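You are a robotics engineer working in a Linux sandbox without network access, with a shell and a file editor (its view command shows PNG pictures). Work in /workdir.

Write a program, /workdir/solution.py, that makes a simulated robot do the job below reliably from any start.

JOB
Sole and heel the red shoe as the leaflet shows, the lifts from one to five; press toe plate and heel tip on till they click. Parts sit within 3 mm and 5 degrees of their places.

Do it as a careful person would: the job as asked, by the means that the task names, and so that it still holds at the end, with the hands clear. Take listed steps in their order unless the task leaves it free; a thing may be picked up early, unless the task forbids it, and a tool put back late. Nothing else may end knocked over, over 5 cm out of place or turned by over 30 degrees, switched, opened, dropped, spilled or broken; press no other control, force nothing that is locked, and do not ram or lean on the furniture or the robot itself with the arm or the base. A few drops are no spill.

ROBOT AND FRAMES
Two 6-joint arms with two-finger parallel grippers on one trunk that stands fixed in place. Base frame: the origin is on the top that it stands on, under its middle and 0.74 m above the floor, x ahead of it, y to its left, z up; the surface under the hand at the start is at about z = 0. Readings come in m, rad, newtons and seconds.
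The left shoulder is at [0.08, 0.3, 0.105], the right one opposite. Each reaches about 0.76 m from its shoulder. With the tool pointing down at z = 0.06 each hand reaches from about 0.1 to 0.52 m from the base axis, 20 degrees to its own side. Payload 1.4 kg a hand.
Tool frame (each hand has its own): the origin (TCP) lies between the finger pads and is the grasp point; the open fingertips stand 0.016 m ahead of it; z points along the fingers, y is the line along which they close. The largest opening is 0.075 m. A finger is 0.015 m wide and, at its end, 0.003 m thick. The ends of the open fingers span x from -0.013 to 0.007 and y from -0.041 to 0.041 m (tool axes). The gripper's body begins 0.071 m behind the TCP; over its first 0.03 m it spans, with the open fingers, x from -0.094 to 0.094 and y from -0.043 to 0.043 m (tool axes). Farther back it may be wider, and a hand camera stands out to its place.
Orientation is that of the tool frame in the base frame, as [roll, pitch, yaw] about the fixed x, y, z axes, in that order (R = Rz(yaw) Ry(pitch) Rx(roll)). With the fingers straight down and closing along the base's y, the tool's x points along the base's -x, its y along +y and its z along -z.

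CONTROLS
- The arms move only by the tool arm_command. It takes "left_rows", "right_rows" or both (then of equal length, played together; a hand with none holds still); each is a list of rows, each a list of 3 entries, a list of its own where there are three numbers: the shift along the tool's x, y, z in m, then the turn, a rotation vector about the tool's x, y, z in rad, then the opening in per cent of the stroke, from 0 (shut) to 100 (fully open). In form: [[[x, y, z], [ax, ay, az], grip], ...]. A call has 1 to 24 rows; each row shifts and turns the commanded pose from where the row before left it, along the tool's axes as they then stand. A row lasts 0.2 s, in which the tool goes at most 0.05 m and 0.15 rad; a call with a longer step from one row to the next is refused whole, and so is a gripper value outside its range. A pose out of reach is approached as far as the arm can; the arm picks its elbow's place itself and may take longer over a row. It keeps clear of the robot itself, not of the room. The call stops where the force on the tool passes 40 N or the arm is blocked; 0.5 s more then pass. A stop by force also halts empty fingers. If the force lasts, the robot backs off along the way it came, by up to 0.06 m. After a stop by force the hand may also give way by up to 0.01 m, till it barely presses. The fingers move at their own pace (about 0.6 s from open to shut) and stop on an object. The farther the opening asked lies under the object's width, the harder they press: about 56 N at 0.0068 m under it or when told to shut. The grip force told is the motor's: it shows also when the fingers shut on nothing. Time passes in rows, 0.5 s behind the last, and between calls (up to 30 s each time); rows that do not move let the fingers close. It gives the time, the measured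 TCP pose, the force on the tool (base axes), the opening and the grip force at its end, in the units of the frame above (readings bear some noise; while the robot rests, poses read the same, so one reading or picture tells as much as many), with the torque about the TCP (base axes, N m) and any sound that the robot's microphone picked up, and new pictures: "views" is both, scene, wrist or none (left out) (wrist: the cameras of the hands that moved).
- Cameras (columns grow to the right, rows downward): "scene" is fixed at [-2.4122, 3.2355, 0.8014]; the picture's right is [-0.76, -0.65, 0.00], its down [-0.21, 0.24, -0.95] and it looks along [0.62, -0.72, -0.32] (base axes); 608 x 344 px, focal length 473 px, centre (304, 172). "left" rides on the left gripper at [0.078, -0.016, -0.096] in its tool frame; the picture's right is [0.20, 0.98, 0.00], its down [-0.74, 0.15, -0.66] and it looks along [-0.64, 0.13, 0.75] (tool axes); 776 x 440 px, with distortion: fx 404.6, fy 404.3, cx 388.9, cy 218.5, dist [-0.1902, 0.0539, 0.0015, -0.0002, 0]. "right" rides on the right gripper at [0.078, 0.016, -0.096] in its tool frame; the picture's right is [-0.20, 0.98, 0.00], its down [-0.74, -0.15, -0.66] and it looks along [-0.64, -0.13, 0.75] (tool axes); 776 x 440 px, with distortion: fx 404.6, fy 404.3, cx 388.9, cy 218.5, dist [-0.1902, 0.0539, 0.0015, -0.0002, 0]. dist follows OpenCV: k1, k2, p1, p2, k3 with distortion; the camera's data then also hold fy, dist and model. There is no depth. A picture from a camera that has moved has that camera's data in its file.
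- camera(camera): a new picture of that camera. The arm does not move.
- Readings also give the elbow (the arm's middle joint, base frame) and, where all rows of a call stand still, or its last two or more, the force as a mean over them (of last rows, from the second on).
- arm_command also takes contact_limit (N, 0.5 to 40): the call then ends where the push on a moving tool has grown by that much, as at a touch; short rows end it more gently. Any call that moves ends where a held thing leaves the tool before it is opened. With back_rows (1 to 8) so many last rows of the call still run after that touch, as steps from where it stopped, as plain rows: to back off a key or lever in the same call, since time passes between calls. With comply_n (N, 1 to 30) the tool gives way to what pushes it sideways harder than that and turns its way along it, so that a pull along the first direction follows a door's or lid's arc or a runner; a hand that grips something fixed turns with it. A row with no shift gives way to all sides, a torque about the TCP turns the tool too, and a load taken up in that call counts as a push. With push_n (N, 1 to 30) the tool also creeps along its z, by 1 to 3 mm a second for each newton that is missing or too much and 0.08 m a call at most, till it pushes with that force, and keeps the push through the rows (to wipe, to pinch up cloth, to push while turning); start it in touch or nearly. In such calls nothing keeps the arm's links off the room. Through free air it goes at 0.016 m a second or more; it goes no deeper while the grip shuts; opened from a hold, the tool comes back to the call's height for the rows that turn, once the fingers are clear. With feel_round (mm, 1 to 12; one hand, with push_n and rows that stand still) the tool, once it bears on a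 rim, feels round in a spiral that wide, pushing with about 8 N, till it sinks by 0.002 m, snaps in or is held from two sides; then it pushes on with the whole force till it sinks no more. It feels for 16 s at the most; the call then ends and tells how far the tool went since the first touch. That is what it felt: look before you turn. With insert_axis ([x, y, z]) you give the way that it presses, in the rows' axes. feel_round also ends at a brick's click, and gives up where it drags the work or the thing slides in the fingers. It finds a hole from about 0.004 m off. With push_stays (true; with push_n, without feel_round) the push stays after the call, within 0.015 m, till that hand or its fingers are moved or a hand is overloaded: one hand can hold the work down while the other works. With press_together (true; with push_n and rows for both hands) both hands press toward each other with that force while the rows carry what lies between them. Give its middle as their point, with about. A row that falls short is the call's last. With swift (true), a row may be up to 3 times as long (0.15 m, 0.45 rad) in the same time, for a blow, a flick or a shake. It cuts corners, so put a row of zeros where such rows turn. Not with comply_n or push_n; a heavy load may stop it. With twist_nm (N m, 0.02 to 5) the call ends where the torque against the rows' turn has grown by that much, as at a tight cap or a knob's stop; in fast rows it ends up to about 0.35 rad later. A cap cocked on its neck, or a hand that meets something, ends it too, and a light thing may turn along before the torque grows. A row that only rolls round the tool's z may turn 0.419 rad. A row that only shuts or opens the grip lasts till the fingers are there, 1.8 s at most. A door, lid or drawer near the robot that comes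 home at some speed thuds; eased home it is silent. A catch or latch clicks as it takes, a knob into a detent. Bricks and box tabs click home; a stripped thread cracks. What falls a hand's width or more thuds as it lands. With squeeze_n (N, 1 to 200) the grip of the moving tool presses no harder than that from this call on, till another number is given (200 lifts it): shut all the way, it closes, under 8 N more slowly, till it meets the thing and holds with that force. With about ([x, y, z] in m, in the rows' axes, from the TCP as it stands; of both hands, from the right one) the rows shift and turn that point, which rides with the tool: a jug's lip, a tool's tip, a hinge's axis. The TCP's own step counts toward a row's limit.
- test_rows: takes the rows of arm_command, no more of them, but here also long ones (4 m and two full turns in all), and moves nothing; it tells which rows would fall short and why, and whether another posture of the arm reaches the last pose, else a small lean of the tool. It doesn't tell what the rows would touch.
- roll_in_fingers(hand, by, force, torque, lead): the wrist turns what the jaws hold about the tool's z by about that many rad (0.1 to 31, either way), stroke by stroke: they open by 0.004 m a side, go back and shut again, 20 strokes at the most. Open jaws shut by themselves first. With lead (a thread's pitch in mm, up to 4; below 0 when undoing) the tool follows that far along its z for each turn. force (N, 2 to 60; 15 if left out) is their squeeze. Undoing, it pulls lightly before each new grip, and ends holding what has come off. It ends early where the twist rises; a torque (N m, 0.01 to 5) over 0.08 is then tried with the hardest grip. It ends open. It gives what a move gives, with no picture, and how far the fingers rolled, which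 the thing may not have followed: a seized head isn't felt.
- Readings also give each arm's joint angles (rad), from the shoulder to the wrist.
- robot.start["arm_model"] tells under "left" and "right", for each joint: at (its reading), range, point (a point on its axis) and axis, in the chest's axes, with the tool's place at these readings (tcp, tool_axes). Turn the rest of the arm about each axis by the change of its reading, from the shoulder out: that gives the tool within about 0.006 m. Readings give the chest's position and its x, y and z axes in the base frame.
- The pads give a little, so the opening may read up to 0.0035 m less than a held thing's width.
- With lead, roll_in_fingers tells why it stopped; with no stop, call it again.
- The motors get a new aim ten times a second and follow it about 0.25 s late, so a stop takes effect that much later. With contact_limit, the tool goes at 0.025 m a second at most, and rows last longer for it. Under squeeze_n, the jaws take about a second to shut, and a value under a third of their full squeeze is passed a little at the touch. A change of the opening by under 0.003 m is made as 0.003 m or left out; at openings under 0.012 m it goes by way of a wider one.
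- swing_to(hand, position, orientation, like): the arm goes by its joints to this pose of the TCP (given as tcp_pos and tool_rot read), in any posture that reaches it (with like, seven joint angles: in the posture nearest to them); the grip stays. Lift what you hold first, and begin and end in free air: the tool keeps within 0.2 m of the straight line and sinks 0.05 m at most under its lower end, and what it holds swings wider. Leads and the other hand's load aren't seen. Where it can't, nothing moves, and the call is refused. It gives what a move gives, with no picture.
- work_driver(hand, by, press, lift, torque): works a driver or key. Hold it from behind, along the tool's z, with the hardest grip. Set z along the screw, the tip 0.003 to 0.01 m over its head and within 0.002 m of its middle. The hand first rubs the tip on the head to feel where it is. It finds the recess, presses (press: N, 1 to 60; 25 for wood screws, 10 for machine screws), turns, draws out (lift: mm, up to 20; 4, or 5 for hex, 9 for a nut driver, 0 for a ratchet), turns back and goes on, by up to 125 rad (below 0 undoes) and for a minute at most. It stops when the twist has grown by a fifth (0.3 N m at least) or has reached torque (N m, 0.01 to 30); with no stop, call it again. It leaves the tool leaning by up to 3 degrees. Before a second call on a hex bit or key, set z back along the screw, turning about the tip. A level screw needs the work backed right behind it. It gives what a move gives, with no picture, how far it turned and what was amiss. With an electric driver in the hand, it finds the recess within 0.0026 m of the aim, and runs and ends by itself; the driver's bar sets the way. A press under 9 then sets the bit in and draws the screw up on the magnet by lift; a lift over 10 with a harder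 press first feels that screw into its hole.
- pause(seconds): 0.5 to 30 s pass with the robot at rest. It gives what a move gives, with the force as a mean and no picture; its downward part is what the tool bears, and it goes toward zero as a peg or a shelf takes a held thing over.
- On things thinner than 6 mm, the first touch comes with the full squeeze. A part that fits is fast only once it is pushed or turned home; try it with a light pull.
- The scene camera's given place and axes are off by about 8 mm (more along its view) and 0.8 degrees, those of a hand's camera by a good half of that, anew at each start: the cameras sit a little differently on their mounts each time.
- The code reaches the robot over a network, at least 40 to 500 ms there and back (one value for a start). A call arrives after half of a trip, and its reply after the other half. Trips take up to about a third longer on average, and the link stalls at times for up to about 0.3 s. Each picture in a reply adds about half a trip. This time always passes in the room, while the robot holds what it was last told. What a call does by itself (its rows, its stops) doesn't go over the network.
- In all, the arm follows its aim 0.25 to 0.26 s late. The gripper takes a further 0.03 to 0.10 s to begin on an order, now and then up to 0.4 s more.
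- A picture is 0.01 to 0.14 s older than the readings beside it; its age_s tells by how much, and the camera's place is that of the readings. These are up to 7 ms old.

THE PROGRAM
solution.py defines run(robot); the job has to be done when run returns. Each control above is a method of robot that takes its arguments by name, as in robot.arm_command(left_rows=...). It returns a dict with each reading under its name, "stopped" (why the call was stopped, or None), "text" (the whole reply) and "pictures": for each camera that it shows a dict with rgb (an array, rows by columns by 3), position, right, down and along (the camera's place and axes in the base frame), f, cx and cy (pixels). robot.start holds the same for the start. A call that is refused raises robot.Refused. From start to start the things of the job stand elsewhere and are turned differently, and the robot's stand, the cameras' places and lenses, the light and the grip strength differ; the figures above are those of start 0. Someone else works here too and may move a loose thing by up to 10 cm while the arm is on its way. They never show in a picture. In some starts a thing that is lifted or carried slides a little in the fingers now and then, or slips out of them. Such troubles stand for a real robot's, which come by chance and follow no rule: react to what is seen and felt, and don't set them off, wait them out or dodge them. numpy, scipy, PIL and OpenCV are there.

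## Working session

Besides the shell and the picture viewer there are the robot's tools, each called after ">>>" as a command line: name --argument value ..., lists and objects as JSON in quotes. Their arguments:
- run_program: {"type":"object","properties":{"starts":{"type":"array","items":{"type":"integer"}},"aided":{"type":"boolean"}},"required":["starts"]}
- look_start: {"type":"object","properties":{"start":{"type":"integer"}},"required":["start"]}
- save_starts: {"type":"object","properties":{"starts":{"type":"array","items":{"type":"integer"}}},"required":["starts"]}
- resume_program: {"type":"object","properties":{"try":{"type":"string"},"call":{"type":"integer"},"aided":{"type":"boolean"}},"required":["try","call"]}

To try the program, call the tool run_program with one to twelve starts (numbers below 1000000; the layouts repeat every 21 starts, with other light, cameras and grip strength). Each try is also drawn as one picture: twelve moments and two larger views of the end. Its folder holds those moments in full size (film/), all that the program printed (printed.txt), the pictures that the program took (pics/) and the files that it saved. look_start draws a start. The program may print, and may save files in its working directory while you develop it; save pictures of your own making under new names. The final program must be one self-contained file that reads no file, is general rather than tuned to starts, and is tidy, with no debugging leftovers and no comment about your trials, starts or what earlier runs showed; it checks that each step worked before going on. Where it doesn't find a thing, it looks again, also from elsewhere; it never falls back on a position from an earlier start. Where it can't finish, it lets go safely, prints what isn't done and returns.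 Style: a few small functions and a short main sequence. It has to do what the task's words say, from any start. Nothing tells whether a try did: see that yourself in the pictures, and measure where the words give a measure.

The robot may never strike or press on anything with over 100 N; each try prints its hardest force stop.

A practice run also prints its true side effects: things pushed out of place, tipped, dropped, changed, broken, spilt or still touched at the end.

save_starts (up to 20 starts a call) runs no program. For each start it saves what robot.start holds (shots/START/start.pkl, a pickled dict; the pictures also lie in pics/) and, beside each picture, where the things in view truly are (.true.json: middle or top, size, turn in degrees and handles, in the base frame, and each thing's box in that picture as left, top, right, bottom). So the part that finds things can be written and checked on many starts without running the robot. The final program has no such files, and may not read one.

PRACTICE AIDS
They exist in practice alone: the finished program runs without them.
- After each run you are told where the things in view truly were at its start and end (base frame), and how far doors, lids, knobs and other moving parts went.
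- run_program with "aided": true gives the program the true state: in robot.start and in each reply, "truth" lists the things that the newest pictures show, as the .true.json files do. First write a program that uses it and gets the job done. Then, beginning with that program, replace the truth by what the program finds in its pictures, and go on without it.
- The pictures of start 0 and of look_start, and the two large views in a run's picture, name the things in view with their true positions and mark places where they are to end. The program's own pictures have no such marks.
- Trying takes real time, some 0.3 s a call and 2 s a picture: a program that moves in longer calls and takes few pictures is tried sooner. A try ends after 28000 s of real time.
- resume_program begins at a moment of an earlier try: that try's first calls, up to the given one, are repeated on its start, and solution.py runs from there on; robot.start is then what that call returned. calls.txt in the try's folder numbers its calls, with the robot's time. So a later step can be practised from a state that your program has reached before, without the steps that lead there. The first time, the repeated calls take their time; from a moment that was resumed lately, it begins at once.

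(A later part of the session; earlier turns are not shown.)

```bash
cd /workdir; cat src/d_arm.py; ls runs/065_start157/pics | grep png | sed -n 38,52p; python - <<'E'
import cv2,numpy as np
ims=[cv2.resize(cv2.imread(f'runs/065_start157/o{n:03d}.jpg'),None,fx=.8,fy=.8) for n in (87,89,93,117)]
cv2.imwrite('tmp/m.png',np.vstack([np.hstack(ims[:2]),np.hstack(ims[2:])]))
E
```

```text
# ---------------------------------------------------------------- arms

def camera_pose(picture):
    axes = np.transpose([picture[key] for key in ("right", "down", "along")])
    return pose(picture["position"], Rotation.from_matrix(axes).as_rotvec())


class Arm:
    """One arm. Poses of its tool are true ones: the readings put right by the calibration."""

    MASSES = np.array([0, 0, 1.15, 0.73, 0.22, 0.4, 0.7])
    SOFTNESS = np.array([0, 0.04, 0.03, 0.7, 0.8, 0.29]) * DEG
    PLAY = np.array([0.08, 0.03, 0.01, 0.01, 0.045, 0.055]) * DEG

    def __init__(self, robot, hand):
        self.robot, self.hand, start = robot, hand, robot.start
        model = start["arm_model"][hand]
        self.moving = np.ptp(model["range"], axis=1) > 0.1
        self.at, self.limits, points, axes = (np.array(model[key])[self.moving] for key in ("at", "range", "point", "axis"))
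        self.limits[0] = -1.45, 1.45
        self.points, self.axes = points + start["chest position"], unit(axes)
        turn = Rotation.from_matrix(np.transpose(model["tool_axes"])).as_rotvec()
        self.home = pose(np.add(model["tcp"], start["chest position"]), turn)
        self.base, self.offsets, self.flange, self.local = np.eye(4), np.zeros(6), np.eye(4), np.eye(4)
        self.q, self.slack, self.opening = None, np.zeros(6), 100
        self.held, self.grasp, self.grasps, self.span = None, None, [], 0
        self.heard, self.bias = "", np.eye(4)
        self.read(start)
        self.aim = self.reading
        self.mount = self.told_mount = inv(self.reading) @ camera_pose(start["pictures"][hand])

    def chain(self, q):
        """The tool's pose, the joints' twists, the torques of the arm's weight and the joints' places."""
        T, axes, points = np.eye(4), [], []
        for axis, point, angle in zip(self.axes, self.points, q - self.at):
            axes.append(T[:3, :3] @ axis)
            points.append(apply(T, point))
            joint = pose(turn=axis * angle)
            joint[:3, 3] = point - joint[:3, :3] @ point
            T = T @ joint
        T, axes, points = T @ self.home, np.array(axes), np.array(points)
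        levers = np.r_[points, [apply(T, np.array([0.01, 0, -0.1]))]] - points[:, None]
        moments = (np.triu(np.tile(self.MASSES, (6, 1)))[:, :, None] * levers).sum(1)
        torques = 9.81 * (axes[:, 1] * moments[:, 0] - axes[:, 0] * moments[:, 1])
        return T, np.c_[np.cross(points, axes), axes].T, torques, points

    def joints(self, T, q):
        """The joint angles near q that give a pose; None where there are none."""
        for _ in range(22):
            now, twists, *_ = self.chain(q)
            miss = log(inv(now) @ T)
            if np.abs(miss).max() < 1e-5:
                return q
            J = adjoint(inv(now)) @ twists
            step = np.linalg.solve(J.T @ J + 1e-6 * np.eye(6), J.T @ miss)
            q = q + step * min(1, 0.4 / np.abs(step).max())
        return None

    def read(self, reply):
        told = {key[len(self.hand) + 1:]: value for key, value in reply.items() if key.startswith(self.hand)}
        self.force, self.width = np.array(told["ft_force"]), told["grip_width"]
        turn = Rotation.from_euler("xyz", told["tool_rot"]).as_rotvec()
        self.told = pose(told["tcp_pos"], turn)
        self.stand(self.told @ self.bias, np.array(told["joint angles"])[self.moving])

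    def stand(self, reading, angles):
        """Take in a reading of the tool's pose, and reckon how the joints bend and where they stand in their play."""
        q = self.joints(reading, angles)
        q = angles if q is None else q
        self.slack = (self.slack - (q - (q if self.q is None else self.q))).clip(-self.PLAY, self.PLAY)
        self.reading, self.q, self.bent = reading, q, q + self.slack + self.SOFTNESS * self.chain(q)[2]

    def tool(self, q=None):
        """The tool's true pose, now or at other joint readings."""
        bent = self.bent if q is None else q + self.SOFTNESS * self.chain(q)[2]
        return self.base @ self.chain(bent + self.offsets)[0] @ self.flange @ self.local

    def camera(self):
        return self.tool() @ self.mount

    def solve(self, T, q):
        """The joint readings at which the tool truly stands at T; None where there are none."""
        q = self.joints(inv(self.base) @ T @ inv(self.flange @ self.local), q)
        return None if q is None else q - self.offsets - self.SOFTNESS * self.chain(q - self.offsets)[2]

    def nearest(self, T, spare=0.015):
        """The joint readings for T, cut back to the joints' limits."""
        for seed in self.at, self.q:
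            q = self.solve(T, seed)
            if q is not None:
                return q.clip(self.limits[:, 0] + spare, self.limits[:, 1] - spare)
        raise Missed(f"The {self.hand} hand cannot reach a place.")

    def margin(self, T):
        """How far the joints stay from their limits with the tool at T."""
        q = self.solve(T, self.at)
        return -1 if q is None else min((q - self.limits[:, 0]).min(), (self.limits[:, 1] - q).min())

    def forearm(self, T):
        """Points along the forearm and the wrist with the tool at T."""
        q = self.solve(T, self.at)
        if q is None:
            return np.zeros((0, 3))
        reading, _, _, points = self.chain(q)
        return apply(T @ inv(reading), np.r_[np.linspace(points[2], points[3], 7), np.linspace(points[3], points[4], 3)])

    def reaches(self, *poses):
        """Whether the arm can go through these poses without meeting itself."""
        way = [self.aim] + [self.chain(self.nearest(T))[0] for T in poses]
        return "fall short" not in self.robot.test_rows(**{self.hand + "_rows": self.rows(way)})["text"]

    def rows(self, way):
        steps = [log(inv(a) @ b) for a, b in zip(way, way[1:])]
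        return [[step[:3].tolist(), step[3:].tolist(), self.opening] for step in steps]

    def send(self, rows, **options):
        """Play the rows; tell whether they ran to their end."""
        for first in range(0, len(rows), 24):
            reply = self.robot.arm_command(**{self.hand + "_rows": rows[first:first + 24]}, views="none", **options)
            self.read(reply)
            self.heard += str(reply.get("heard", ""))
            stopped = reply["stopped"] or any("out of reach" in key for key in reply)
            self.aim = self.reading if stopped else self.aim
            if self.held and self.width < self.span - 9 * MM:
                raise Missed(f"The {self.held.name} slipped from the fingers.")
            if stopped:
                return False
        return True

    def follow(self, way, **options):
        """Go along poses as they read."""
        self.aim = way[-1]
        return self.send(self.rows(way), **options)

    def swing(self, *stations, pace=0.03):
        """Go by the joints through the stations."""
        way = [self.chain(self.q)[0]]
        for a, b in zip((self.q, *stations), stations):
            fine = [self.chain(q)[0] for q in np.linspace(a, b, 9)]
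            steps = np.array([log(inv(A) @ B) for A, B in zip(fine, fine[1:])])
            count = int(8 * max(norm(steps[:, :3], axis=1).max() / pace, norm(steps[:, 3:], axis=1).max() / 0.13)) + 1
            way += [self.chain(q)[0] for q in np.linspace(a, b, count + 1)[1:]]
        return self.follow(way)

    def line(self, start, end, pace, **options):
        step = log(inv(start) @ end)
        count = int(max(norm(step[:3]) / pace, norm(step[3:]) / 0.08)) + 1
        return self.follow([start @ exp(step * t) for t in np.linspace(0, 1, count + 1)], **options)

    def go(self, T, gain=0.7, pace=0.01, **options):
        """Go straight to a pose, making up the given share of what the last move fell short by."""
        q = self.nearest(T)
        q = q - (self.slack + self.q - q).clip(-self.PLAY, self.PLAY)
        return self.line(self.aim @ exp(gain * log(inv(self.aim) @ self.reading)), self.chain(q)[0], pace, **options)

    def shift(self, by, pace=0.01, **options):
        """Shift the commanded pose, which may lie beyond a touch."""
        turn = self.aim[:3, :3] @ self.tool()[:3, :3].T
        return self.line(self.aim, pose(turn @ by) @ self.aim, pace, **options)

    def open(self, width, **options):
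        """Set the opening of the fingers."""
        self.opening = float(np.clip(100 * width / 0.075, 0, 100))
        self.send([[[0, 0, 0], [0, 0, 0], self.opening]] * 2, **options)

    def press(self, force, along=(0, 0, 0)):
        """Push straight down with a force, standing still or going along a shift."""
        turn, count = self.tool()[:3, :3], 7 + int(norm(along) / 0.004)
        rows = [[(along @ turn / count).tolist(), [0, 0, 0], self.opening]] * count
        self.send(rows, push_n=force, insert_axis=(-turn[2]).tolist())
        self.aim = self.reading

    def picture(self):
        picture = self.robot.camera(camera=self.hand)["pictures"][self.hand]
        self.stand(camera_pose(picture) @ inv(self.told_mount), self.q)
        self.bias = inv(self.told) @ self.reading
        return View(picture)
093_left.png
095_left.png
102_left.png
105_left.png
107_left.png
112_left.png
117_left.png
120_left.png
123_left.png
126_left.png
129_left.png
132_left.png
135_left.png
138_left.png
140_left.png
```

View /workdir/tmp/m.png

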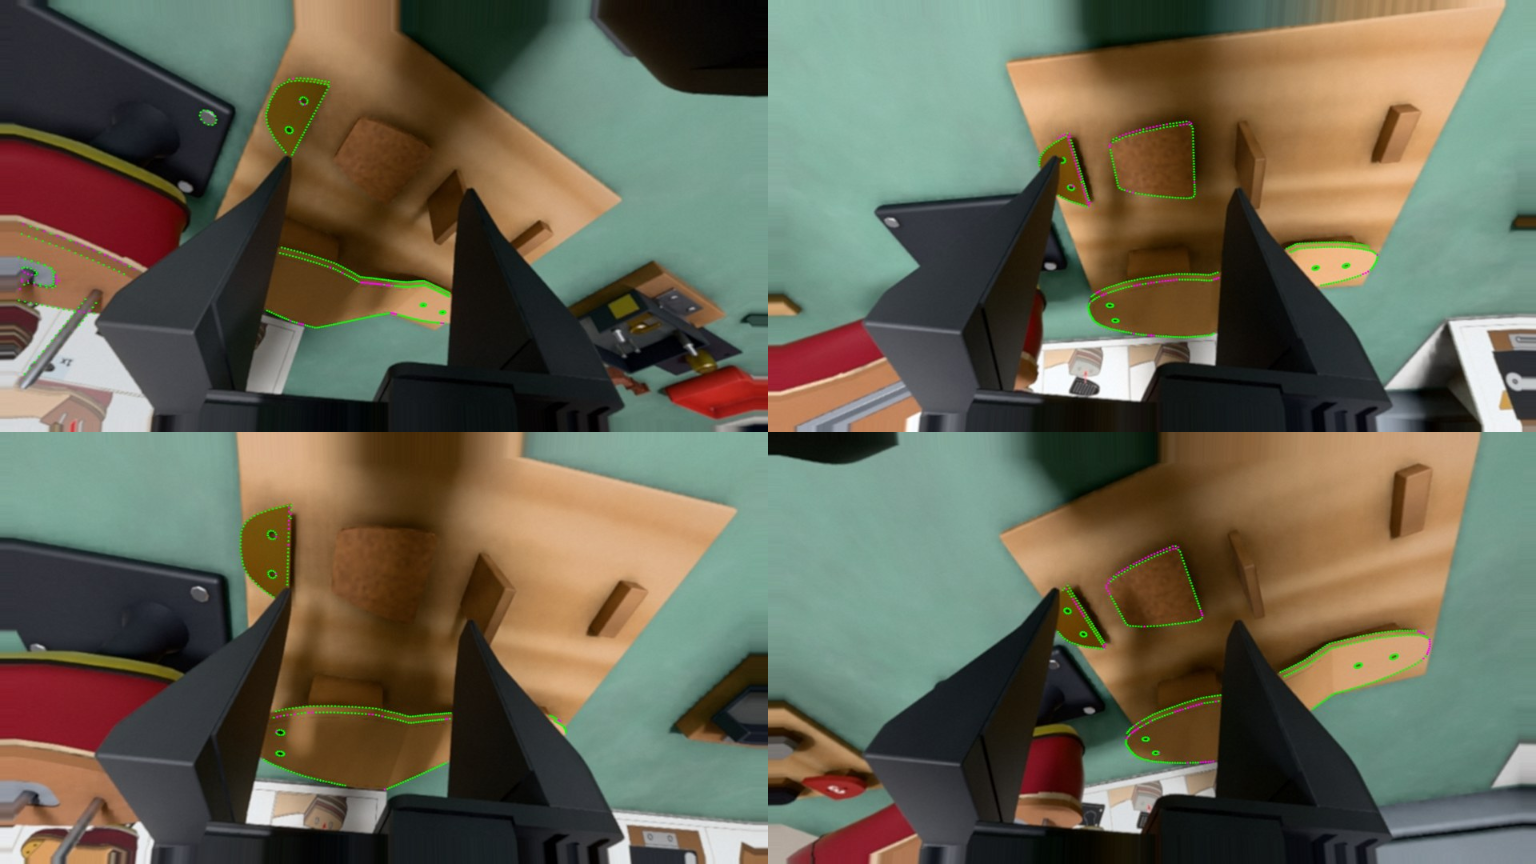

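```bash
cd /workdir; for s in 141; do echo == $s; wc -l runs/065_start$s/log.txt; grep -v '  look ' runs/065_start$s/log.txt | sed -n 14,90p | cut -c1-180; done; grep -n 'corkf' runs/065_start141/log.txt | cut -c1-170 | head -30
```

```text
== 141
517 runs/065_start141/log.txt
[36 60s] pick left shank  
[49 73s] insert shank
[53 80s] thread shank
[57 82s]     check 0.83/0.6 True [-0.7  0.4  1.2  0.1 -1.7  0.6]
[57 82s]   held 0.84/0.6 moved [-0.5  0.4  1.1  0.  -2.   0.7] w 0.0145
[71 92s]    thread -> True
[71 92s] lower shank
[73 95s]   held 0.82/0.6 moved [ 0.6 -0.4 -1.  -0.1  1.7 -0.4] w 0.0145
[103 117s]    lower -> None
[103 117s] let_go left
[106 121s] inspect shank
[107 121s]     check 0.85/0.9 False [-0.   0.2  0.  -0.1 -0.1  0.1]
[107 121s]   inspected shank True [-0.   0.2  0.  -0.1 -0.1  0.1] [-0.3  0.6  0.4] yaw 0 tilt 0
[107 121s]    advance -> True
[107 121s] fit_part cork filler
[107 121s] advance cork filler
[107 121s] confirm cork filler
[109 126s]    confirm -> <<run_path>.Arm object at 0x7facc258e7b0>
[109 126s] choose_grip cork filler
[110 126s]   grip left tilt 15 [ 0.1 -0.   0.   0.   0.  90. ] (np.float64(0.062161747177262236), True) at [248.5 297.4  20.1   0.   -0.1 -82.8]
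[110 126s] pick left cork filler  
[123 139s] insert cork filler
[127 146s] lower cork filler
[156 169s]    lower -> None
[156 169s] let_go left
[159 172s] inspect cork filler
[160 172s]     check 0.63/1.3 True [-1.7 -0.5  1.9  0.3  3.9  0.2]
[160 172s]   inspected cork filler False [-1.7 -0.5  1.9  0.3  3.9  0.2] [-1.9 -1.6  2.4] yaw 0 tilt 5
[160 172s] sweep cork filler 
[174 191s]    sweep -> None
[174 191s] inspect cork filler
[175 191s]     check 0.65/1.3 True [-1.  -1.3  2.8  1.7  2.4  2.4]
[175 191s]   inspected cork filler False [-1.  -1.3  2.8  1.7  2.4  2.4] [-0.9 -0.6  2.4] yaw 0 tilt 5
[175 191s] sweep cork filler 
[181 201s]    !! stopped in row 2 (left hand): the force on the tool changed by as much as w []
[183 203s]    !! stopped in row 2 (left hand): the force on the tool changed by as much as w []
[185 204s]    !! stopped in row 2 (left hand): the force on the tool changed by as much as w []
[189 210s]    sweep -> None
[189 210s] inspect cork filler
[190 210s]     check 0.65/1.3 True [-1.4 -0.3  1.8  0.2  4.4 -0.3]
[190 210s]   inspected cork filler False [-1.4 -0.3  1.8  0.2  4.4 -0.3] [-0.9 -0.6  2.4] yaw 0 tilt 5
[190 210s]    advance -> False
[190 210s] advance cork filler
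[190 210s] confirm cork filler
[196 216s]    confirm -> None
[196 216s] seek cork filler
[204 258s] confirm cork filler
[213 288s]    confirm -> None
[215 292s] confirm cork filler~
[223 318s]    confirm -> None
[228 340s] confirm cork filler~
[234 359s]    confirm -> None
[239 380s] confirm cork filler
[243 393s]    confirm -> <<run_path>.Arm object at 0x7facc0300410>
[244 393s] confirm cork filler~ 
[252 416s]    confirm -> None
[266 493s] confirm cork filler
[272 514s]    confirm -> None
[281 566s] confirm cork filler
[287 585s]    confirm -> None
[292 604s] confirm cork filler
[292 604s]    confirm -> None
[295 620s] confirm cork filler~
[295 620s]    confirm -> None
[312 717s] confirm cork filler~
[321 747s]    confirm -> None
[327 774s] confirm cork filler
[334 800s]    confirm -> None
[344 850s] confirm cork filler
[352 873s]    confirm -> None
[354 877s] confirm cork filler~
[362 900s]    confirm -> None
[374 967s] confirm cork filler~
[382 991s]    confirm -> None
[386 1007s] confirm cork filler~
[392 1027s]    confirm -> <<run_path>.Arm object at 0x7facc0300410>
[393 1027s] confirm cork filler~ 
75:[109 126s]   look l shoe:0.68/0.6/0.3 corkf:0.69/0.6/1.3 sole:0.87/0.8/0.9 toepl:0.77/0.7/0.9 loc [-0.1  0.1  0.1] F [ 1.5 -0.2  1.8] 
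80:[113 130s]   look l shoe:0.63/0.6/0.3 corkf:0.74/0.7/1.3 sole:0.83/0.7/0.9 toepl:0.80/0.6/0.9 loc [-0.2  0.1  0.2] F [3.2 0.3 1.7] 
81:[115 132s]   look l corkf:0.72/0.6/1.3 sole:0.81/0.7/0.8 toepl:0.77/0.7/1.2 loc [-0.1 -0.2  0.1] F [ 0.2 -1.1  1.9] 
82:[118 135s]   look l corkf:0.69/0.6/1.3 sole:0.80/0.8/0.6 toepl:0.76/0.6/1.4 loc [-0.1 -0.1  0.1] F [-0.5 -1.3  2.1] 
83:[120 136s]   look l corkf:0.73/0.7/1.3 sole:0.81/0.7/0.6 toepl:0.77/0.7/1.3 loc [-0.   0.   0.2] F [ 1.6 -0.1  1.4] 
157:[232 357s]   look l shoe:0.60/0.5/1.0 lift1:0.72/0.6/1.3 lift2:0.83/0.7/0.8 lift4:0.80/0.5/1.2 lift5:0.85/0.8/0.5 corkf~:0.50/0.3/1.3 loc [0.2 0.  0.2] F [ 1.7 -3.   
164:[243 393s]   look r lift1:0.68/0.6/1.1 lift2:0.84/0.7/0.8 lift3:0.84/0.7/1.5 lift4:0.89/0.9/1.2 lift5:0.79/0.7/1.4 heelt:0.96/0.9/0.5 corkf:0.61/0.5/1.3 loc [-0.   0.
166:[244 393s]   look r lift1:0.67/0.6/1.1 lift2:0.84/0.7/0.8 lift3:0.82/0.7/1.5 lift4:0.89/0.9/1.2 lift5:0.79/0.7/1.4 heelt:0.96/0.9/0.5 corkf:0.63/0.6/1.3 loc [-0.   0.
168:[246 406s]   look r lift1:0.66/0.5/1.3 lift2:0.86/0.7/1.0 lift3:0.86/0.7/1.4 lift4:0.85/0.8/1.3 lift5:0.77/0.6/0.8 heelt:0.94/0.9/1.0 corkf~:0.58/0.5/1.3 loc [ 0.1  0
170:[250 414s]   look r lift1:0.69/0.6/1.0 lift2:0.88/0.8/0.7 lift3:0.84/0.8/1.5 lift4:0.80/0.7/1.2 lift5:0.78/0.7/1.4 corkf~:0.54/0.5/1.3 loc [-0.2  0.1  0.1] F [0.1 0.7
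232:[356 889s]   look r lift1:0.71/0.7/1.3 lift2:0.91/0.9/1.2 lift3:0.79/0.7/1.4 lift4:0.88/0.9/0.9 lift5:0.74/0.7/1.0 heelt:0.96/0.9/0.6 corkf~:0.55/0.5/1.3 loc [0.3 0.1
244:[378 982s]   look r lift1:0.71/0.6/1.3 lift2:0.84/0.7/1.4 lift3:0.77/0.6/0.4 lift4:0.78/0.6/1.3 lift5:0.73/0.6/1.1 heelt:0.95/0.9/1.0 toepl:0.75/0.7/1.3 corkf~:0.58/0
246:[382 991s]   look r lift1:0.74/0.6/0.6 lift2:0.92/0.9/1.3 lift3:0.73/0.7/1.3 lift4:0.77/0.6/1.3 lift5:0.79/0.7/1.3 heelt:0.95/0.9/0.3 corkf~:0.56/0.4/1.3 loc [ 0.   0
253:[392 1027s]   look r lift1:0.84/0.7/1.2 lift2:0.91/0.9/1.3 lift3:0.89/0.8/1.2 lift4:0.78/0.7/1.1 lift5:0.80/0.7/0.5 heelt:0.91/0.9/1.0 corkf~:0.62/0.4/1.2 loc [0.2 0.
255:[393 1027s]   look r lift1:0.85/0.8/1.2 lift2:0.90/0.9/1.3 lift3:0.90/0.9/1.2 lift4:0.76/0.7/1.1 lift5:0.80/0.6/0.5 heelt:0.91/0.9/1.0 corkf~:0.63/0.5/1.2 loc [0.3 0.
258:[397 1048s]   look r lift1:0.83/0.7/1.2 lift2:0.90/0.9/1.3 lift3:0.91/0.9/1.2 lift4:0.77/0.7/1.4 lift5:0.84/0.6/0.3 heelt:0.95/0.9/1.0 corkf~:0.61/0.4/1.2 loc [-0.2  
274:[415 1110s]   look r lift1:0.89/0.8/1.3 lift2:0.91/0.8/0.8 lift3:0.82/0.7/1.0 lift4:0.98/1.0/0.3 lift5:0.73/0.6/1.0 heelt:0.95/0.9/1.0 corkf~:0.61/0.6/1.3 loc [0.4 0.
276:[416 1110s]   look r lift1:0.86/0.8/1.3 lift2:0.91/0.9/0.8 lift3:0.76/0.6/1.0 lift4:0.98/1.0/0.3 lift5:0.72/0.6/1.1 heelt:0.95/0.9/1.0 corkf~:0.60/0.5/1.3 loc [0.3 0.
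278:[418 1124s]   look r lift1:0.87/0.8/1.3 lift3:0.83/0.6/0.3 lift4:0.94/0.8/0.3 lift5:0.77/0.6/1.3 heelt:0.95/0.9/1.0 corkf~:0.64/0.6/1.3 loc [ 0.2 -0.   0.1] F [-1.2 -
284:[422 1127s]   look r lift1:0.84/0.7/1.3 lift3:0.85/0.8/0.9 lift5:0.75/0.6/1.4 heelt:0.97/1.0/1.0 corkf~:0.56/0.4/1.3 loc [0.1 0.2 0.1] F [3.5 2.6 0.9] 
285:[424 1129s]   look r lift1:0.80/0.7/1.3 lift3:0.86/0.8/0.8 lift5:0.76/0.7/1.4 heelt:0.97/1.0/1.0 corkf~:0.53/0.3/1.3 loc [-0.1  0.  -0.2] F [ 0.5 -0.2  1.5] 
286:[427 1132s]   look r lift1:0.78/0.7/1.2 lift3:0.85/0.8/0.9 lift5:0.76/0.6/1.4 heelt:0.97/1.0/1.0 corkf~:0.52/0.3/1.3 loc [-0.1  0.1 -0.2] F [0.8 0.7 1.9] 
296:[440 1173s]   look r lift1:0.75/0.6/1.3 lift2:0.84/0.7/1.4 lift3:0.78/0.6/0.2 lift4:0.73/0.6/1.3 lift5:0.76/0.6/0.9 heelt:0.94/0.9/1.0 toepl:0.73/0.6/1.3 corkf:0.55/0
298:[444 1183s]   look r lift1:0.65/0.5/0.7 lift2:0.91/0.9/1.3 lift3:0.80/0.8/1.3 lift4:0.80/0.7/1.3 lift5:0.77/0.7/1.3 corkf:0.56/0.4/1.3 loc [-0.2 -0.1 -0.1] F [0.9 1.5
302:[448 1201s]   look r lift1:0.73/0.7/1.3 lift2:0.90/0.9/1.2 lift3:0.73/0.6/1.4 lift4:0.86/0.8/0.8 lift5:0.72/0.6/1.0 heelt:0.93/0.9/0.6 corkf~:0.52/0.5/1.2 loc [ 0.1 -
303:[450 1203s]   look r lift1:0.88/0.8/1.3 lift2:0.90/0.8/0.8 lift3:0.80/0.7/1.1 lift4:0.98/0.9/0.3 lift5:0.74/0.6/1.0 heelt:0.95/0.9/1.0 corkf~:0.61/0.6/1.3 loc [ 0.3  
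305:[451 1203s]   look r lift1:0.87/0.8/1.3 lift2:0.90/0.8/0.8 lift3:0.81/0.7/1.1 lift4:0.98/0.9/0.3 lift5:0.72/0.6/1.0 heelt:0.95/0.9/1.0 corkf~:0.63/0.6/1.3 loc [ 0.3  
307:[453 1217s]   look r lift1:0.89/0.8/1.3 lift2:0.98/1.0/0.2 lift3:0.80/0.6/0.3 lift4:0.94/0.8/0.3 lift5:0.76/0.6/1.3 heelt:0.95/0.9/1.0 corkf~:0.64/0.6/1.3 loc [ 0.2 -
313:[457 1220s]   look r lift1:0.86/0.8/1.3 lift3:0.86/0.8/0.9 lift5:0.75/0.6/1.4 heelt:0.95/0.9/1.0 corkf~:0.56/0.4/1.3 loc [0.3 0.4 0.1] F [3.7 1.  2.6] 
314:[459 1222s]   look r lift1:0.81/0.7/1.3 lift3:0.86/0.8/0.8 lift5:0.76/0.6/1.4 heelt:0.96/0.9/1.0 corkf~:0.52/0.4/1.3 loc [-0.1  0.2 -0.2] F [ 0.7 -0.2  0.8] 
```

```bash
cd /workdir; for s in 148 138; do echo == $s; wc -l runs/065_start$s/log.txt; grep -E '>>>>|FOUND|NO GRIP|stroke|rake|fit_part|!!' runs/065_start$s/log.txt | cut -c1-180 | head -70; done
```

```text
== 148
595 runs/065_start148/log.txt
[34 53s]   FOUND lift 1 1 [ 387.4 -193.5   19.2   -0.1   -0.2 -113. ] truth [0.386, -0.195, 0.023] 0
[34 53s] fit_part shank
[39 62s]   FOUND shank 1 [278.3 443.   27.2   0.   -0.2 -75.9] truth [0.283, 0.431, 0.039] 0
[81 104s] fit_part cork filler
[112 140s] fit_part sole
[156 188s] fit_part toe plate
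[178 221s]    !! stopped in row 6 (left hand): the force on the tool changed by as much as w []
[209 254s]    !! None ['heard: snap']
[214 259s] fit_part lift 1
[244 299s]    !! stopped in row 7 (right hand): the force on the tool changed by as much as  []
[266 329s]    !! stopped in row 5 (left hand): the held thing left the tool; the commanded p []
>>>> The lift 1 slipped from the fingers.
[275 355s]   FOUND lift 1 1 [164.5  96.4   0.6   0.2  -0.1 -99.4] truth [0.165, 0.095, 0.003] 0
[315 395s] fit_part lift 2
[339 431s]    !! stopped in row 7 (right hand): the force on the tool changed by as much as  []
[382 481s] fit_part lift 3
[406 519s]    !! stopped in row 7 (right hand): the force on the tool changed by as much as  []
[453 573s] fit_part lift 4
[478 606s]    !! stopped in row 7 (right hand): the force on the tool changed by as much as  []
[527 661s] fit_part lift 5
[550 695s]    !! stopped in row 6 (right hand): the force on the tool changed by as much as  []
[595 746s] fit_part heel tip
[620 784s]    !! stopped in row 8 (right hand): the force on the tool changed by as much as  []
[658 831s]    !! stopped in row 4 (left hand): the held thing left the tool; the commanded p []
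>>>> The heel tip slipped from the fingers.
>>>> Stopped: the heel tip is not to be seen. Not done: heel tip.
>>>> cpu 398
== 138
949 runs/065_start138/log.txt
[36 56s]   FOUND lift 1 1 [ 428.8 -182.6   19.2    0.2   -0.2  -71.5] truth [0.436, -0.186, 0.023] 0
[36 56s] fit_part shank
[41 66s]   FOUND shank 1 [227.2 499.   30.4   0.1   0.  -98.6] truth [0.244, 0.487, 0.039] 0
[81 104s] fit_part cork filler
[98 126s]    !! stopped in row 5 (left hand): the held thing left the tool; the commanded p []
>>>> The cork filler slipped from the fingers.
[224 666s]   FOUND cork filler 1 [ 228.2  405.6   18.1  -18.7  -13.  -106.3] truth [0.246, 0.405, 0.018] 19
[224 666s]   NO GRIP [ 228.2  405.6   18.1  -18.7  -13.  -106.3]
[224 666s] rake cork filler
[224 666s] choose_stroke cork filler
[235 666s]   stroke left tilt 16 [0.23 0.41 0.04] [-0.02 -0.02  0.  ]
[267 781s]   FOUND sole 1 [310.2 443.1  28.4   0.1   0.2 -94.8] truth [0.32, 0.407, 0.04] 0
[399 1319s]   FOUND cork filler -1 [ 205.2  387.5   19.7  -15.5  -19.4 -108.8] truth [0.224, 0.388, 0.018] 20
[399 1319s]   NO GRIP [ 205.2  387.5   19.7  -15.5  -19.4 -108.8]
[399 1319s] rake cork filler~
[399 1319s] choose_stroke cork filler~
[406 1319s]   stroke left tilt 19 [0.2  0.39 0.04] [ 0.03 -0.01  0.  ]
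[436 1417s]   FOUND sole 1 [322.2 433.3  28.4   0.1  -0.  -93.6] truth [0.333, 0.398, 0.04] 0
[453 1512s]   FOUND cork filler 1 [ 223.4  376.7   17.5  -17.3  -13.9 -101.2] truth [0.241, 0.376, 0.018] 19
[453 1512s]   NO GRIP [ 223.4  376.7   17.5  -17.3  -13.9 -101.2]
[453 1512s] rake cork filler
[453 1512s] choose_stroke cork filler
[463 1512s]   stroke left tilt 0 [0.22 0.38 0.04] [-0.02 -0.02  0.  ]
[496 1620s]   FOUND sole 1 [306.  424.7  28.3   0.1   0.1 -92.1] truth [0.318, 0.388, 0.04] 0
[617 2110s]   FOUND cork filler 1 [205.4 364.1  18.2 -17.7 -14.6 -98. ] truth [0.223, 0.364, 0.018] 20
[641 2141s]    !! stopped in row 6 (left hand): the force on the tool changed by as much as w []
[680 2183s] fit_part sole
[732 2232s] fit_part toe plate
[757 2264s]    !! stopped in row 6 (left hand): the force on the tool changed by as much as w []
[790 2303s]    !! None ['heard: snap']
[795 2309s] fit_part lift 1
[825 2345s]    !! stopped in row 2 (right hand): the force on the tool changed by as much as  []
[865 2397s] fit_part lift 2
[889 2428s]    !! stopped in row 7 (right hand): the force on the tool changed by as much as  []
[936 2483s] fit_part lift 3
[960 2516s]    !! stopped in row 6 (right hand): the force on the tool changed by as much as  []
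[998 2565s] fit_part lift 4
[1022 2596s]    !! stopped in row 5 (right hand): the force on the tool changed by as much as  []
[1060 2644s] fit_part lift 5
[1084 2675s]    !! stopped in row 2 (right hand): the force on the tool changed by as much as  []
[1121 2723s] fit_part heel tip
[1146 2753s]    !! stopped in row 15 (right hand): the held thing left the tool; the commanded ['heard: thud']
>>>> The heel tip slipped from the fingers.
[1165 2805s]   FOUND heel tip 1 [226.2 -66.6  -0.2   0.1   0.   97.4] truth [0.235, -0.067, 0.003] 0
[1186 2831s]    !! stopped in row 6 (right hand): the force on the tool changed by as much as  []
[1218 2880s]    !! None ['heard: snap']
>>>> cpu 1429
```

```bash
cd /workdir; sed -n 84,150p runs/065_start141/log.txt | cut -c1-190; python - <<'E'
import cv2,numpy as np,glob
def f(n): 
    im=cv2.imread(f'runs/065_start141/o{n:03d}.jpg'); return cv2.resize(im,None,fx=.8,fy=.8)
ims=[f(n) for n in (156,160,190,192)] if glob.glob('runs/065_start141/o156.jpg') else [f(n) for n in (160,175,190,192)]
cv2.imwrite('tmp/m.png',np.vstack([np.hstack(ims[:2]),np.hstack(ims[2:])]))
E
```

```text
[123 139s]   look l shoe:0.65/0.7/0.4 sole:0.87/0.8/0.7 toepl:0.75/0.6/1.3 loc [0.  0.1 0.4] F [-0.4 -0.7 -1.8] 
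[123 139s] insert cork filler
[125 144s]   look l shoe:0.60/0.5/1.4 lift3:0.86/0.8/1.3 heelt:0.96/0.9/1.0 sole:0.92/0.9/0.2 loc [ 0.2 -0.7 -0.1] F [-4.   3.9 -3.3]  seat [ 1.9 -2.  24.1  0.  -0.6 -0.2] T[ 2.1 -3.6 23.4] 
[127 146s]   look l shoe:0.62/0.6/1.4 lift3:0.81/0.7/1.3 lift5:0.88/0.8/0.3 heelt:0.95/0.9/1.0 loc [-0.1 -0.3 -0.1] F [-3.3  1.9 -2.4]  seat [-1.6 -1.1  9.8  0.1  0.5  0.1] T[-1.9 -1.6  9.4]
[127 146s] lower cork filler
[129 148s]   look l shoe:0.65/0.6/1.4 lift3:0.84/0.7/1.3 lift5:0.90/0.9/0.4 heelt:0.95/0.9/1.0 loc [-0.  -0.4  0.3] F [ 3.7 -3.3  3.1]  seat [-0.9 -0.1  5.2 -0.   0.5  0.1] T[-0.9 -0.6  5.4]
[131 149s]   look l shoe:0.64/0.6/1.4 lift3:0.84/0.7/1.3 lift5:0.90/0.9/0.4 heelt:0.95/0.9/1.0 loc [ 0.  -0.5  0.2] F [ 2.6 -3.9  2. ]  seat [-0.9  0.   5.5 -0.2  0.1  0.4] T[-0.9 -0.6  5.4]
[133 150s]   look l shoe:0.63/0.6/1.4 lift3:0.84/0.8/1.3 lift5:0.89/0.9/0.3 heelt:0.95/0.9/1.0 loc [-0.  -0.1  0.5] F [ 0.3 -0.8 -0.3]  seat [-0.4  0.4  5.8  0.1  0.1  0.1] T[-0.9 -0.6  5.4]
[135 152s]   look l shoe:0.62/0.6/1.4 lift3:0.85/0.8/1.3 lift5:0.90/0.8/0.3 heelt:0.94/0.9/1.0 loc [-0.  -0.1  0.4] F [ 1.  -0.8 -1.3]  seat [-0.4  0.4  5.8  0.2  0.   0.1] T[-0.9 -0.6  5.4]
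[137 153s]   look l shoe:0.63/0.6/1.4 lift3:0.83/0.7/1.3 lift5:0.88/0.8/0.3 heelt:0.95/0.9/1.0 loc [-0.4 -0.2 -0.4] F [ 2.9 -3.4  9.4]  seat [-0.   0.7  4.7  0.7 -0.4  0.2] T[0.1 0.4 5.4] ya
[139 155s]   look l shoe:0.61/0.6/1.4 lift3:0.82/0.7/1.3 lift5:0.89/0.8/0.3 heelt:0.94/0.9/1.0 loc [-0.1 -0.2  0.1] F [-4.   5.  -3.2]  seat [ 1.3  0.9  6.4  0.2 -0.3 -0.4] T[1.1 0.4 6.4] ya
[141 156s]   look l shoe:0.62/0.6/1.4 lift3:0.84/0.8/1.3 lift5:0.90/0.8/0.3 heelt:0.94/0.9/1.0 loc [-0.2 -0.1  0.2] F [ 2.  -1.6  2. ]  seat [ 1.2  0.7  6.1  0.1 -0.2 -0.3] T[1.1 0.4 6.4] ya
[143 158s]   look l shoe:0.62/0.6/1.4 lift3:0.85/0.8/1.3 lift5:0.90/0.9/0.4 heelt:0.94/0.9/1.0 loc [-0.1  0.   0.2] F [-2.2  2.  -2.6]  seat [-0.3 -1.1  6.6 -0.2  0.1 -0.2] T[ 0.1 -1.6  6.4]
[145 159s]   look l shoe:0.62/0.6/1.4 lift3:0.81/0.7/1.3 lift5:0.90/0.9/0.4 heelt:0.94/0.9/1.0 loc [-0.2 -0.1 -0.3] F [-2.6  3.  -2.2]  seat [ 0.  -0.9  6.8 -0.2  0.  -0.2] T[ 0.1 -1.6  7.4]
[147 161s]   look l shoe:0.66/0.6/1.4 lift3:0.83/0.8/1.3 lift5:0.88/0.8/0.4 heelt:0.94/0.9/1.0 loc [-0.3 -0.3 -0.5] F [ 3.4 -4.5  9.7]  seat [-0.5 -1.3  4.4  0.1 -0.1 -0.1] T[-0.9 -1.6  4.4]
[149 162s]   look l shoe:0.61/0.6/1.4 lift3:0.81/0.7/1.3 lift5:0.88/0.8/0.3 heelt:0.94/0.9/1.0 loc [ 0.  -0.1  0. ] F [-4.4  3.  -3.2]  seat [ 0.2 -0.1  7.3 -0.1 -0.  -0.1] T[ 0.1 -0.6  7.4]
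[151 164s]   look l shoe:0.61/0.6/1.4 lift3:0.82/0.7/1.3 lift5:0.86/0.8/0.3 heelt:0.94/0.9/1.0 loc [-0.2  0.2  0.3] F [ 1.1 -0.8  0.7]  seat [-0.5  0.2  7.3  0.3  0.3  0.2] T[-0.9 -0.6  7.4]
[153 165s]   look l shoe:0.61/0.6/1.4 lift3:0.84/0.8/1.3 lift5:0.90/0.9/0.4 heelt:0.94/0.9/1.0 loc [ 0.1 -0.   0.1] F [ 3.6 -3.4  3. ]  seat [-0.1 -0.3  7.  -0.3  0.3  0.1] T[ 0.1 -0.6  7.4]
[155 167s]   look l shoe:0.65/0.6/1.4 lift3:0.83/0.8/1.3 lift5:0.89/0.8/0.4 heelt:0.91/0.9/1.0 loc [-0.2  0.  -0.5] F [ 3.1 -2.6 10.7]  seat [-1.  -0.7  4.3  0.1  0.1  0.2] T[-0.9 -0.6  4.4]
[156 169s]    lower -> None
[156 169s] let_go left
[159 172s] inspect cork filler
[160 172s]     check 0.63/1.3 True [-1.7 -0.5  1.9  0.3  3.9  0.2]
[160 172s]   inspected cork filler False [-1.7 -0.5  1.9  0.3  3.9  0.2] [-1.9 -1.6  2.4] yaw 0 tilt 5
[160 172s] sweep cork filler 
[163 178s]   look l shoe:0.60/0.5/0.7 lift2:0.79/0.6/0.5 lift3:0.89/0.8/0.4 lift4:0.84/0.7/1.0 heelt:0.97/0.9/0.6 loc [ 0.3  0.2 -0.1] F [-2.9  1.2 -2.4] 
[165 181s]   look l shoe:0.58/0.5/0.7 lift2:0.82/0.7/0.5 lift4:0.78/0.6/0.7 loc [ 0.7  0.3 -0.1] F [ 2.7 -1.8  0.9] 
[167 182s]   look l shoe:0.58/0.5/0.7 lift2:0.80/0.6/0.5 lift4:0.82/0.6/0.7 loc [ 0.4  0.2 -0.1] F [ 1.8 -2.2  2. ] 
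[169 184s]   look l shoe:0.58/0.5/0.7 lift2:0.83/0.7/0.5 lift4:0.77/0.7/0.7 loc [ 0.4  0.2 -0.2] F [ 4.8 -1.4  6.4] 
[174 191s]    sweep -> None
[174 191s] inspect cork filler
[175 191s]     check 0.65/1.3 True [-1.  -1.3  2.8  1.7  2.4  2.4]
[175 191s]   inspected cork filler False [-1.  -1.3  2.8  1.7  2.4  2.4] [-0.9 -0.6  2.4] yaw 0 tilt 5
[175 191s] sweep cork filler 
[178 197s]   look l shoe:0.59/0.5/1.7 lift3:0.89/0.9/1.2 heelt:0.97/1.0/0.5 loc [-0.2 -0.   0.1] F [-0.1 -0.7 -0.1] 
[180 200s]   look l shoe:0.63/0.6/1.7 lift3:0.87/0.8/1.3 heelt:0.93/0.9/0.6 loc [-0.6  0.5  0.5] F [-2.   4.2 -2.7] 
[181 201s]    !! stopped in row 2 (left hand): the force on the tool changed by as much as w []
[182 201s]   look l shoe:0.63/0.5/1.7 lift3:0.86/0.8/1.3 heelt:0.95/0.9/0.6 loc [-0.3  0.   0.1] F [-2.4  2.6 -1. ] 
[183 203s]    !! stopped in row 2 (left hand): the force on the tool changed by as much as w []
[184 203s]   look l shoe:0.62/0.5/1.7 lift3:0.86/0.8/1.3 heelt:0.95/0.9/0.7 loc [-0.3 -0.1  0.2] F [-2.8  3.3 -2.2] 
[185 204s]    !! stopped in row 2 (left hand): the force on the tool changed by as much as w []
[189 210s]    sweep -> None
[189 210s] inspect cork filler
[190 210s]     check 0.65/1.3 True [-1.4 -0.3  1.8  0.2  4.4 -0.3]
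[190 210s]   inspected cork filler False [-1.4 -0.3  1.8  0.2  4.4 -0.3] [-0.9 -0.6  2.4] yaw 0 tilt 5
[190 210s]    advance -> False
[190 210s] advance cork filler
[190 210s] confirm cork filler
[192 211s]   look l shoe:0.62/0.6/1.7 lift1:0.83/0.6/0.8 lift3:0.78/0.6/1.1 lift5:0.84/0.8/1.2 heelt:0.92/0.9/1.0 sole:0.88/0.9/0.2 loc [-0.1 -0.   0.2] F [-3.4  2.6 -3.2] 
[194 214s]   look l shoe:0.60/0.5/1.1 lift1:0.78/0.7/1.3 lift2:0.83/0.7/1.1 lift4:0.83/0.6/1.2 lift5:0.86/0.8/0.5 loc [ 0.  -0.   0.2] F [ 2.9 -4.3  3.7] 
[196 216s]   look l shoe:0.60/0.5/0.8 lift1:0.81/0.6/0.2 lift2:0.82/0.7/1.1 lift3:0.90/0.7/0.3 lift4:0.79/0.7/1.0 heelt:0.96/0.9/0.6 loc [ 0.1 -0.1  0. ] F [-4.1  2.3 -3.4] 
[196 216s]    confirm -> None
[196 216s] seek cork filler
[199 225s]   look r lift2:0.92/0.9/0.5 lift3:0.66/0.6/1.5 lift5:0.80/0.7/1.0 loc [ 0.1 -0.1 -0.2] F [-3.1 -3.9 -2.8] 
[201 238s]   look r lift1:0.61/0.5/0.8 lift2:0.93/0.9/1.3 lift3:0.79/0.7/1.3 lift4:0.80/0.7/0.3 lift5:0.75/0.7/1.3 heelt:0.95/0.9/1.0 toepl:0.75/0.6/1.3 loc [-0.3 -0.2 -0. ] F [-1.2 -3.1 -0.
[204 258s]   look l shoe:0.65/0.6/1.7 lift2:0.88/0.8/1.2 lift4:0.83/0.6/1.3 lift5:0.87/0.8/1.3 loc [ 0.  -0.1  0. ] F [-1.9  1.4 -2.7] 
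[204 258s] confirm cork filler
[207 276s]   look r lift1:0.78/0.5/1.0 lift2:0.91/0.9/1.2 lift3:0.74/0.7/1.5 lift4:0.94/0.9/0.3 lift5:0.77/0.7/1.3 heelt:0.93/0.9/0.5 loc [ 0.  -0.1  0. ] F [-0.3  0.1  1.2] 
[209 279s]   look r lift1:0.80/0.7/1.3 lift2:0.84/0.7/1.3 lift4:0.76/0.6/1.3 lift5:0.76/0.7/0.7 heelt:0.96/0.9/1.0 toepl:0.71/0.6/1.4 loc [ 0.2 -0.  -0. ] F [-0.9 -0.9  1.1] 
[211 283s]   look r lift2:0.92/0.9/1.2 lift3:0.75/0.6/1.2 lift5:0.73/0.6/1.2 loc [ 0.4 -0.4 -0.2] F [-0.6 -1.2  0.1] 
[213 288s]   look r shoe:0.71/0.7/0.2 lift1:0.81/0.8/0.7 lift2:0.93/0.9/1.3 lift3:0.76/0.7/1.3 lift4:0.82/0.8/1.3 lift5:0.77/0.7/1.3 loc [-0.1 -0.1  0.1] F [ 0.8 -0.7  2.7] 
[213 288s]    confirm -> None
[215 292s]   look r lift1:0.85/0.8/1.3 lift2:0.83/0.7/1.1 lift3:0.79/0.7/1.3 lift5:0.79/0.8/1.3 heelt:0.92/0.8/0.7 loc [-0.1 -0.1 -0. ] F [-3.6 -4.3 -1.7] 
[215 292s] confirm cork filler~
[217 306s]   look r lift1:0.74/0.6/1.2 lift2:0.91/0.9/1.2 lift3:0.73/0.7/1.5 lift4:0.93/0.9/0.5 lift5:0.74/0.6/0.8 heelt:0.93/0.9/0.5 loc [ 0.4 -1.3 -0.3] F [-0.4 -0.2  0.7] 
[219 309s]   look r lift1:0.71/0.6/1.3 lift2:0.85/0.7/1.4 lift3:0.76/0.6/0.3 lift4:0.77/0.6/1.3 lift5:0.75/0.7/0.9 heelt:0.96/1.0/1.0 toepl:0.74/0.6/0.9 loc [-0.1 -0.   0. ] F [2.4 2.5 2. ] 
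[221 313s]   look r lift1:0.78/0.7/0.5 lift2:0.92/0.9/1.2 lift3:0.79/0.6/1.2 lift4:0.74/0.7/0.5 lift5:0.77/0.7/1.2 loc [-0.  -0.1 -0. ] F [2.4 1.2 2.1] 
```

View /workdir/tmp/m.png

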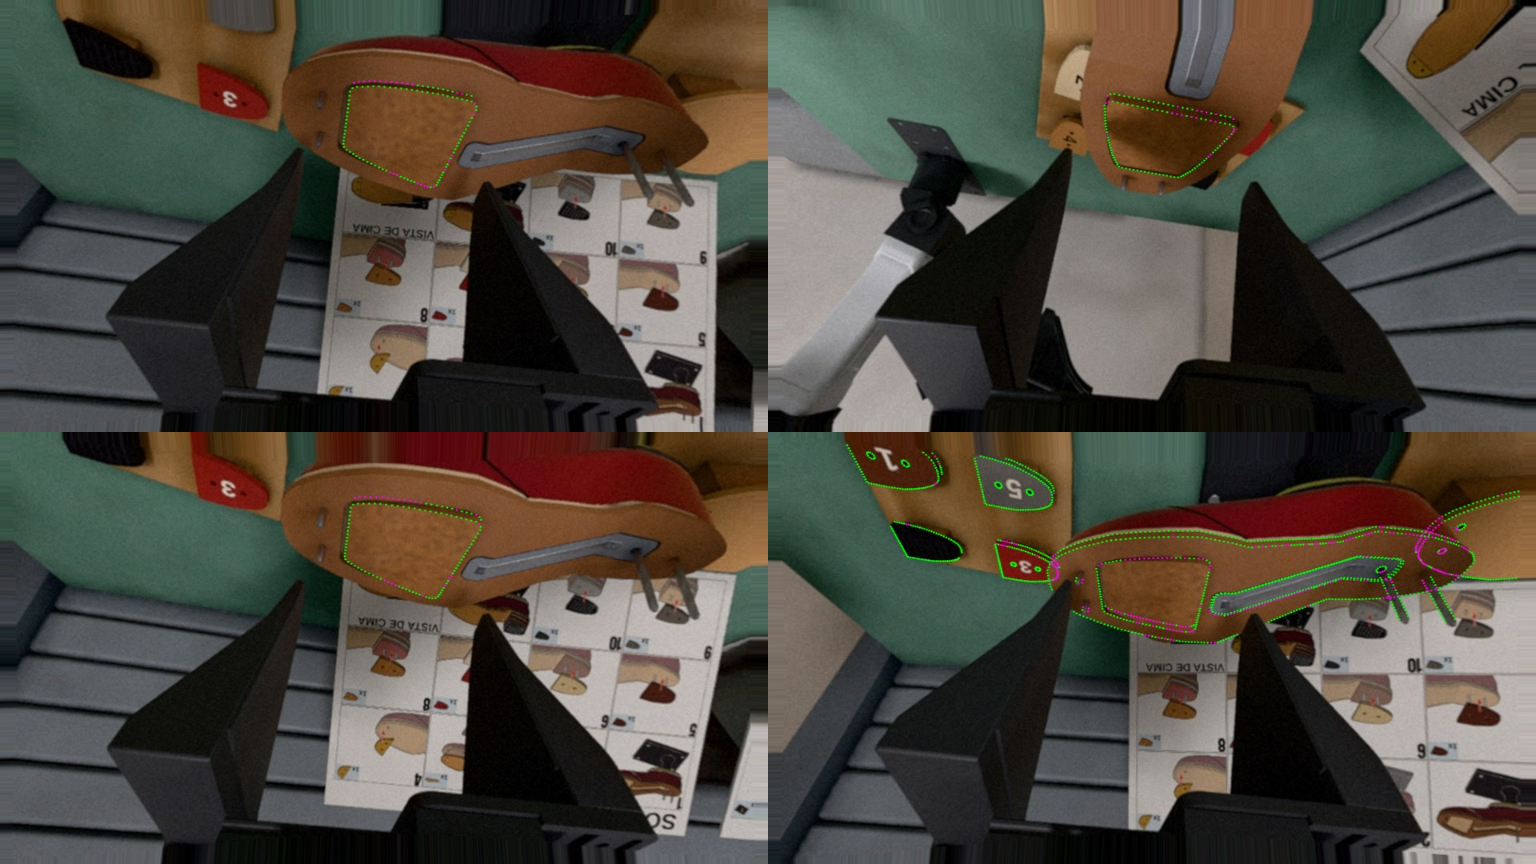

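```bash
cd /workdir; grep -l 'sweep' runs/*/log.txt | while read f; do echo "$f $(grep -E 'inspected (cork|shank)' $f | awk '{print $4, ($4=="cork"?$6:$5)}' | tr '\n' ' ' | cut -c1-150)"; done | tail -40; ls -d runs/*/log.txt | wc -l; grep -n -A14 'heel tip slipped' runs/065_start148/log.txt | cut -c1-200; grep -B12 'heel tip slipped' runs/065_start148/log.txt | cut -c1-200
```

```text
runs/031_start59/log.txt shank False shank True 
runs/038_start63/log.txt shank False shank False shank True cork True 
runs/040_start71/log.txt shank True cork False cork False cork True 
runs/065_start139/log.txt shank True cork False cork True 
runs/065_start141/log.txt shank True cork False cork False cork False 
runs/065_start144/log.txt shank True cork False cork True 
116
518:>>>> The heel tip slipped from the fingers.
519-[658 831s] recover
520-[662 836s] advance heel tip
521-[662 836s] seek heel tip
522-[664 840s]   look l shoe:0.74/0.7/0.8 loc [ 0.  -0.1  0.1] F [-0.9  0.7  2.1] 
523-[666 851s]   look l shoe:0.81/0.7/0.8 loc [-0.1  0.2  0. ] F [1.4 0.  2.1] 
524-[668 860s]   look l shoe:0.71/0.5/1.5 loc [-0.2  0.2 -0.1] F [ 0.2  1.2 -1.7] 
525-[668 860s] confirm heel tip
526-[670 867s]   look l shoe:0.58/0.3/1.2 loc [ 0.1 -0.   0.1] F [-3.7  1.1 -4. ] 
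527-[672 870s]   look l shoe:0.52/0.4/1.2 loc [-0.1  0.1 -0. ] F [ 2.6 -2.   1.8] 
528-[674 874s]   look l shoe:0.57/0.5/0.8 loc [ 0.1  0.3 -0.2] F [-3.2  1.5 -3. ] 
529-[676 878s]   look l shoe:0.60/0.5/0.9 loc [-0.1 -0.1 -0.1] F [-4.6 -0.1 -3.2] 
530-[676 878s]    confirm -> None
531-[678 883s]   look l shoe:0.86/0.8/0.6 loc [-0.1 -0.6  0.3] F [ 2.  -1.9  1.7] 
532-[680 892s]   look l shoe:0.69/0.5/0.3 loc [-0.   0.1  0.1] F [0.3 0.1 1.5] 
[643 818s]     check 0.85/0.8 True [ 0.3 -1.8 -4.  -0.4 -1.6 -0.9]
[643 818s]   held 0.85/0.8 moved [ 0.3 -1.8 -4.  -0.4 -1.6 -0.9] w 0.0522
[643 818s]   look l shoe:0.61/0.5/0.6 loc [ 0.3  0.  -0.1] F [-4.   1.7 -3.4]  seat [ 2.1 -3.8 18.4 -1.  -1.8 -0.9] T[ 2.6 -5.4 19.7] yaw 3 tilt 2
[645 819s]   look l shoe:0.59/0.5/0.6 loc [ 0.1  0.4 -0.2] F [ 2.9 -2.   2.9]  seat [-0.9  0.2 10.2  0.   0.1  0. ] T[-0.4 -0.4 11.7] yaw 4 tilt 3
[647 821s]   look l shoe:0.57/0.5/0.6 loc [ 0.2  0.4 -0.1] F [ 2.7 -0.9  1.4]  seat [-0.9  0.1  9.2  0.1  0.2  0.1] T[-0.4 -0.4 10.7] yaw 4 tilt 3
[647 821s] thread heel tip
[649 822s]   look l shoe:0.59/0.5/0.6 loc [ 0.2  0.4 -0.2] F [-1.  -0.1  1.4]  seat [-0.7  0.4  8.1  0.1  0.2  0.1] T[-0.4 -0.4  9.7] yaw 4 tilt 3
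[651 824s]   look l shoe:0.57/0.5/0.6 loc [ 0.2  0.4 -0. ] F [ 4.8 -1.6  2.9]  seat [-0.7  0.1  4.8  0.1  0.2 -0. ] T[-0.4 -0.4  5.7] yaw 4 tilt 3
[653 825s]   look l shoe:0.57/0.5/0.6 loc [ 0.3  0.4 -0.1] F [ 0.9  0.3 -0.6]  seat [-0.7  0.1  4.8  0.   0.3 -0. ] T[-0.4 -0.4  5.7] yaw 4 tilt 3
[655 827s]   look l shoe:0.57/0.5/0.6 loc [ 0.2  0.  -0.2] F [-1.7 -0.2 -2.4]  seat [ 0.8  1.1  6.3  0.1 -0.4  0.2] T[ 1.6 -0.4  7.7] yaw 4 tilt 3
[657 828s]   look l shoe:0.57/0.5/0.6 loc [ 0.3  0.  -0.1] F [0.4 0.1 0.3]  seat [ 0.4  0.3  6.3  0.  -0.2  0.1] T[ 1.6 -0.4  7.7] yaw 4 tilt 3
[658 831s]    !! stopped in row 4 (left hand): the held thing left the tool; the commanded p []
>>>> The heel tip slipped from the fingers.
```

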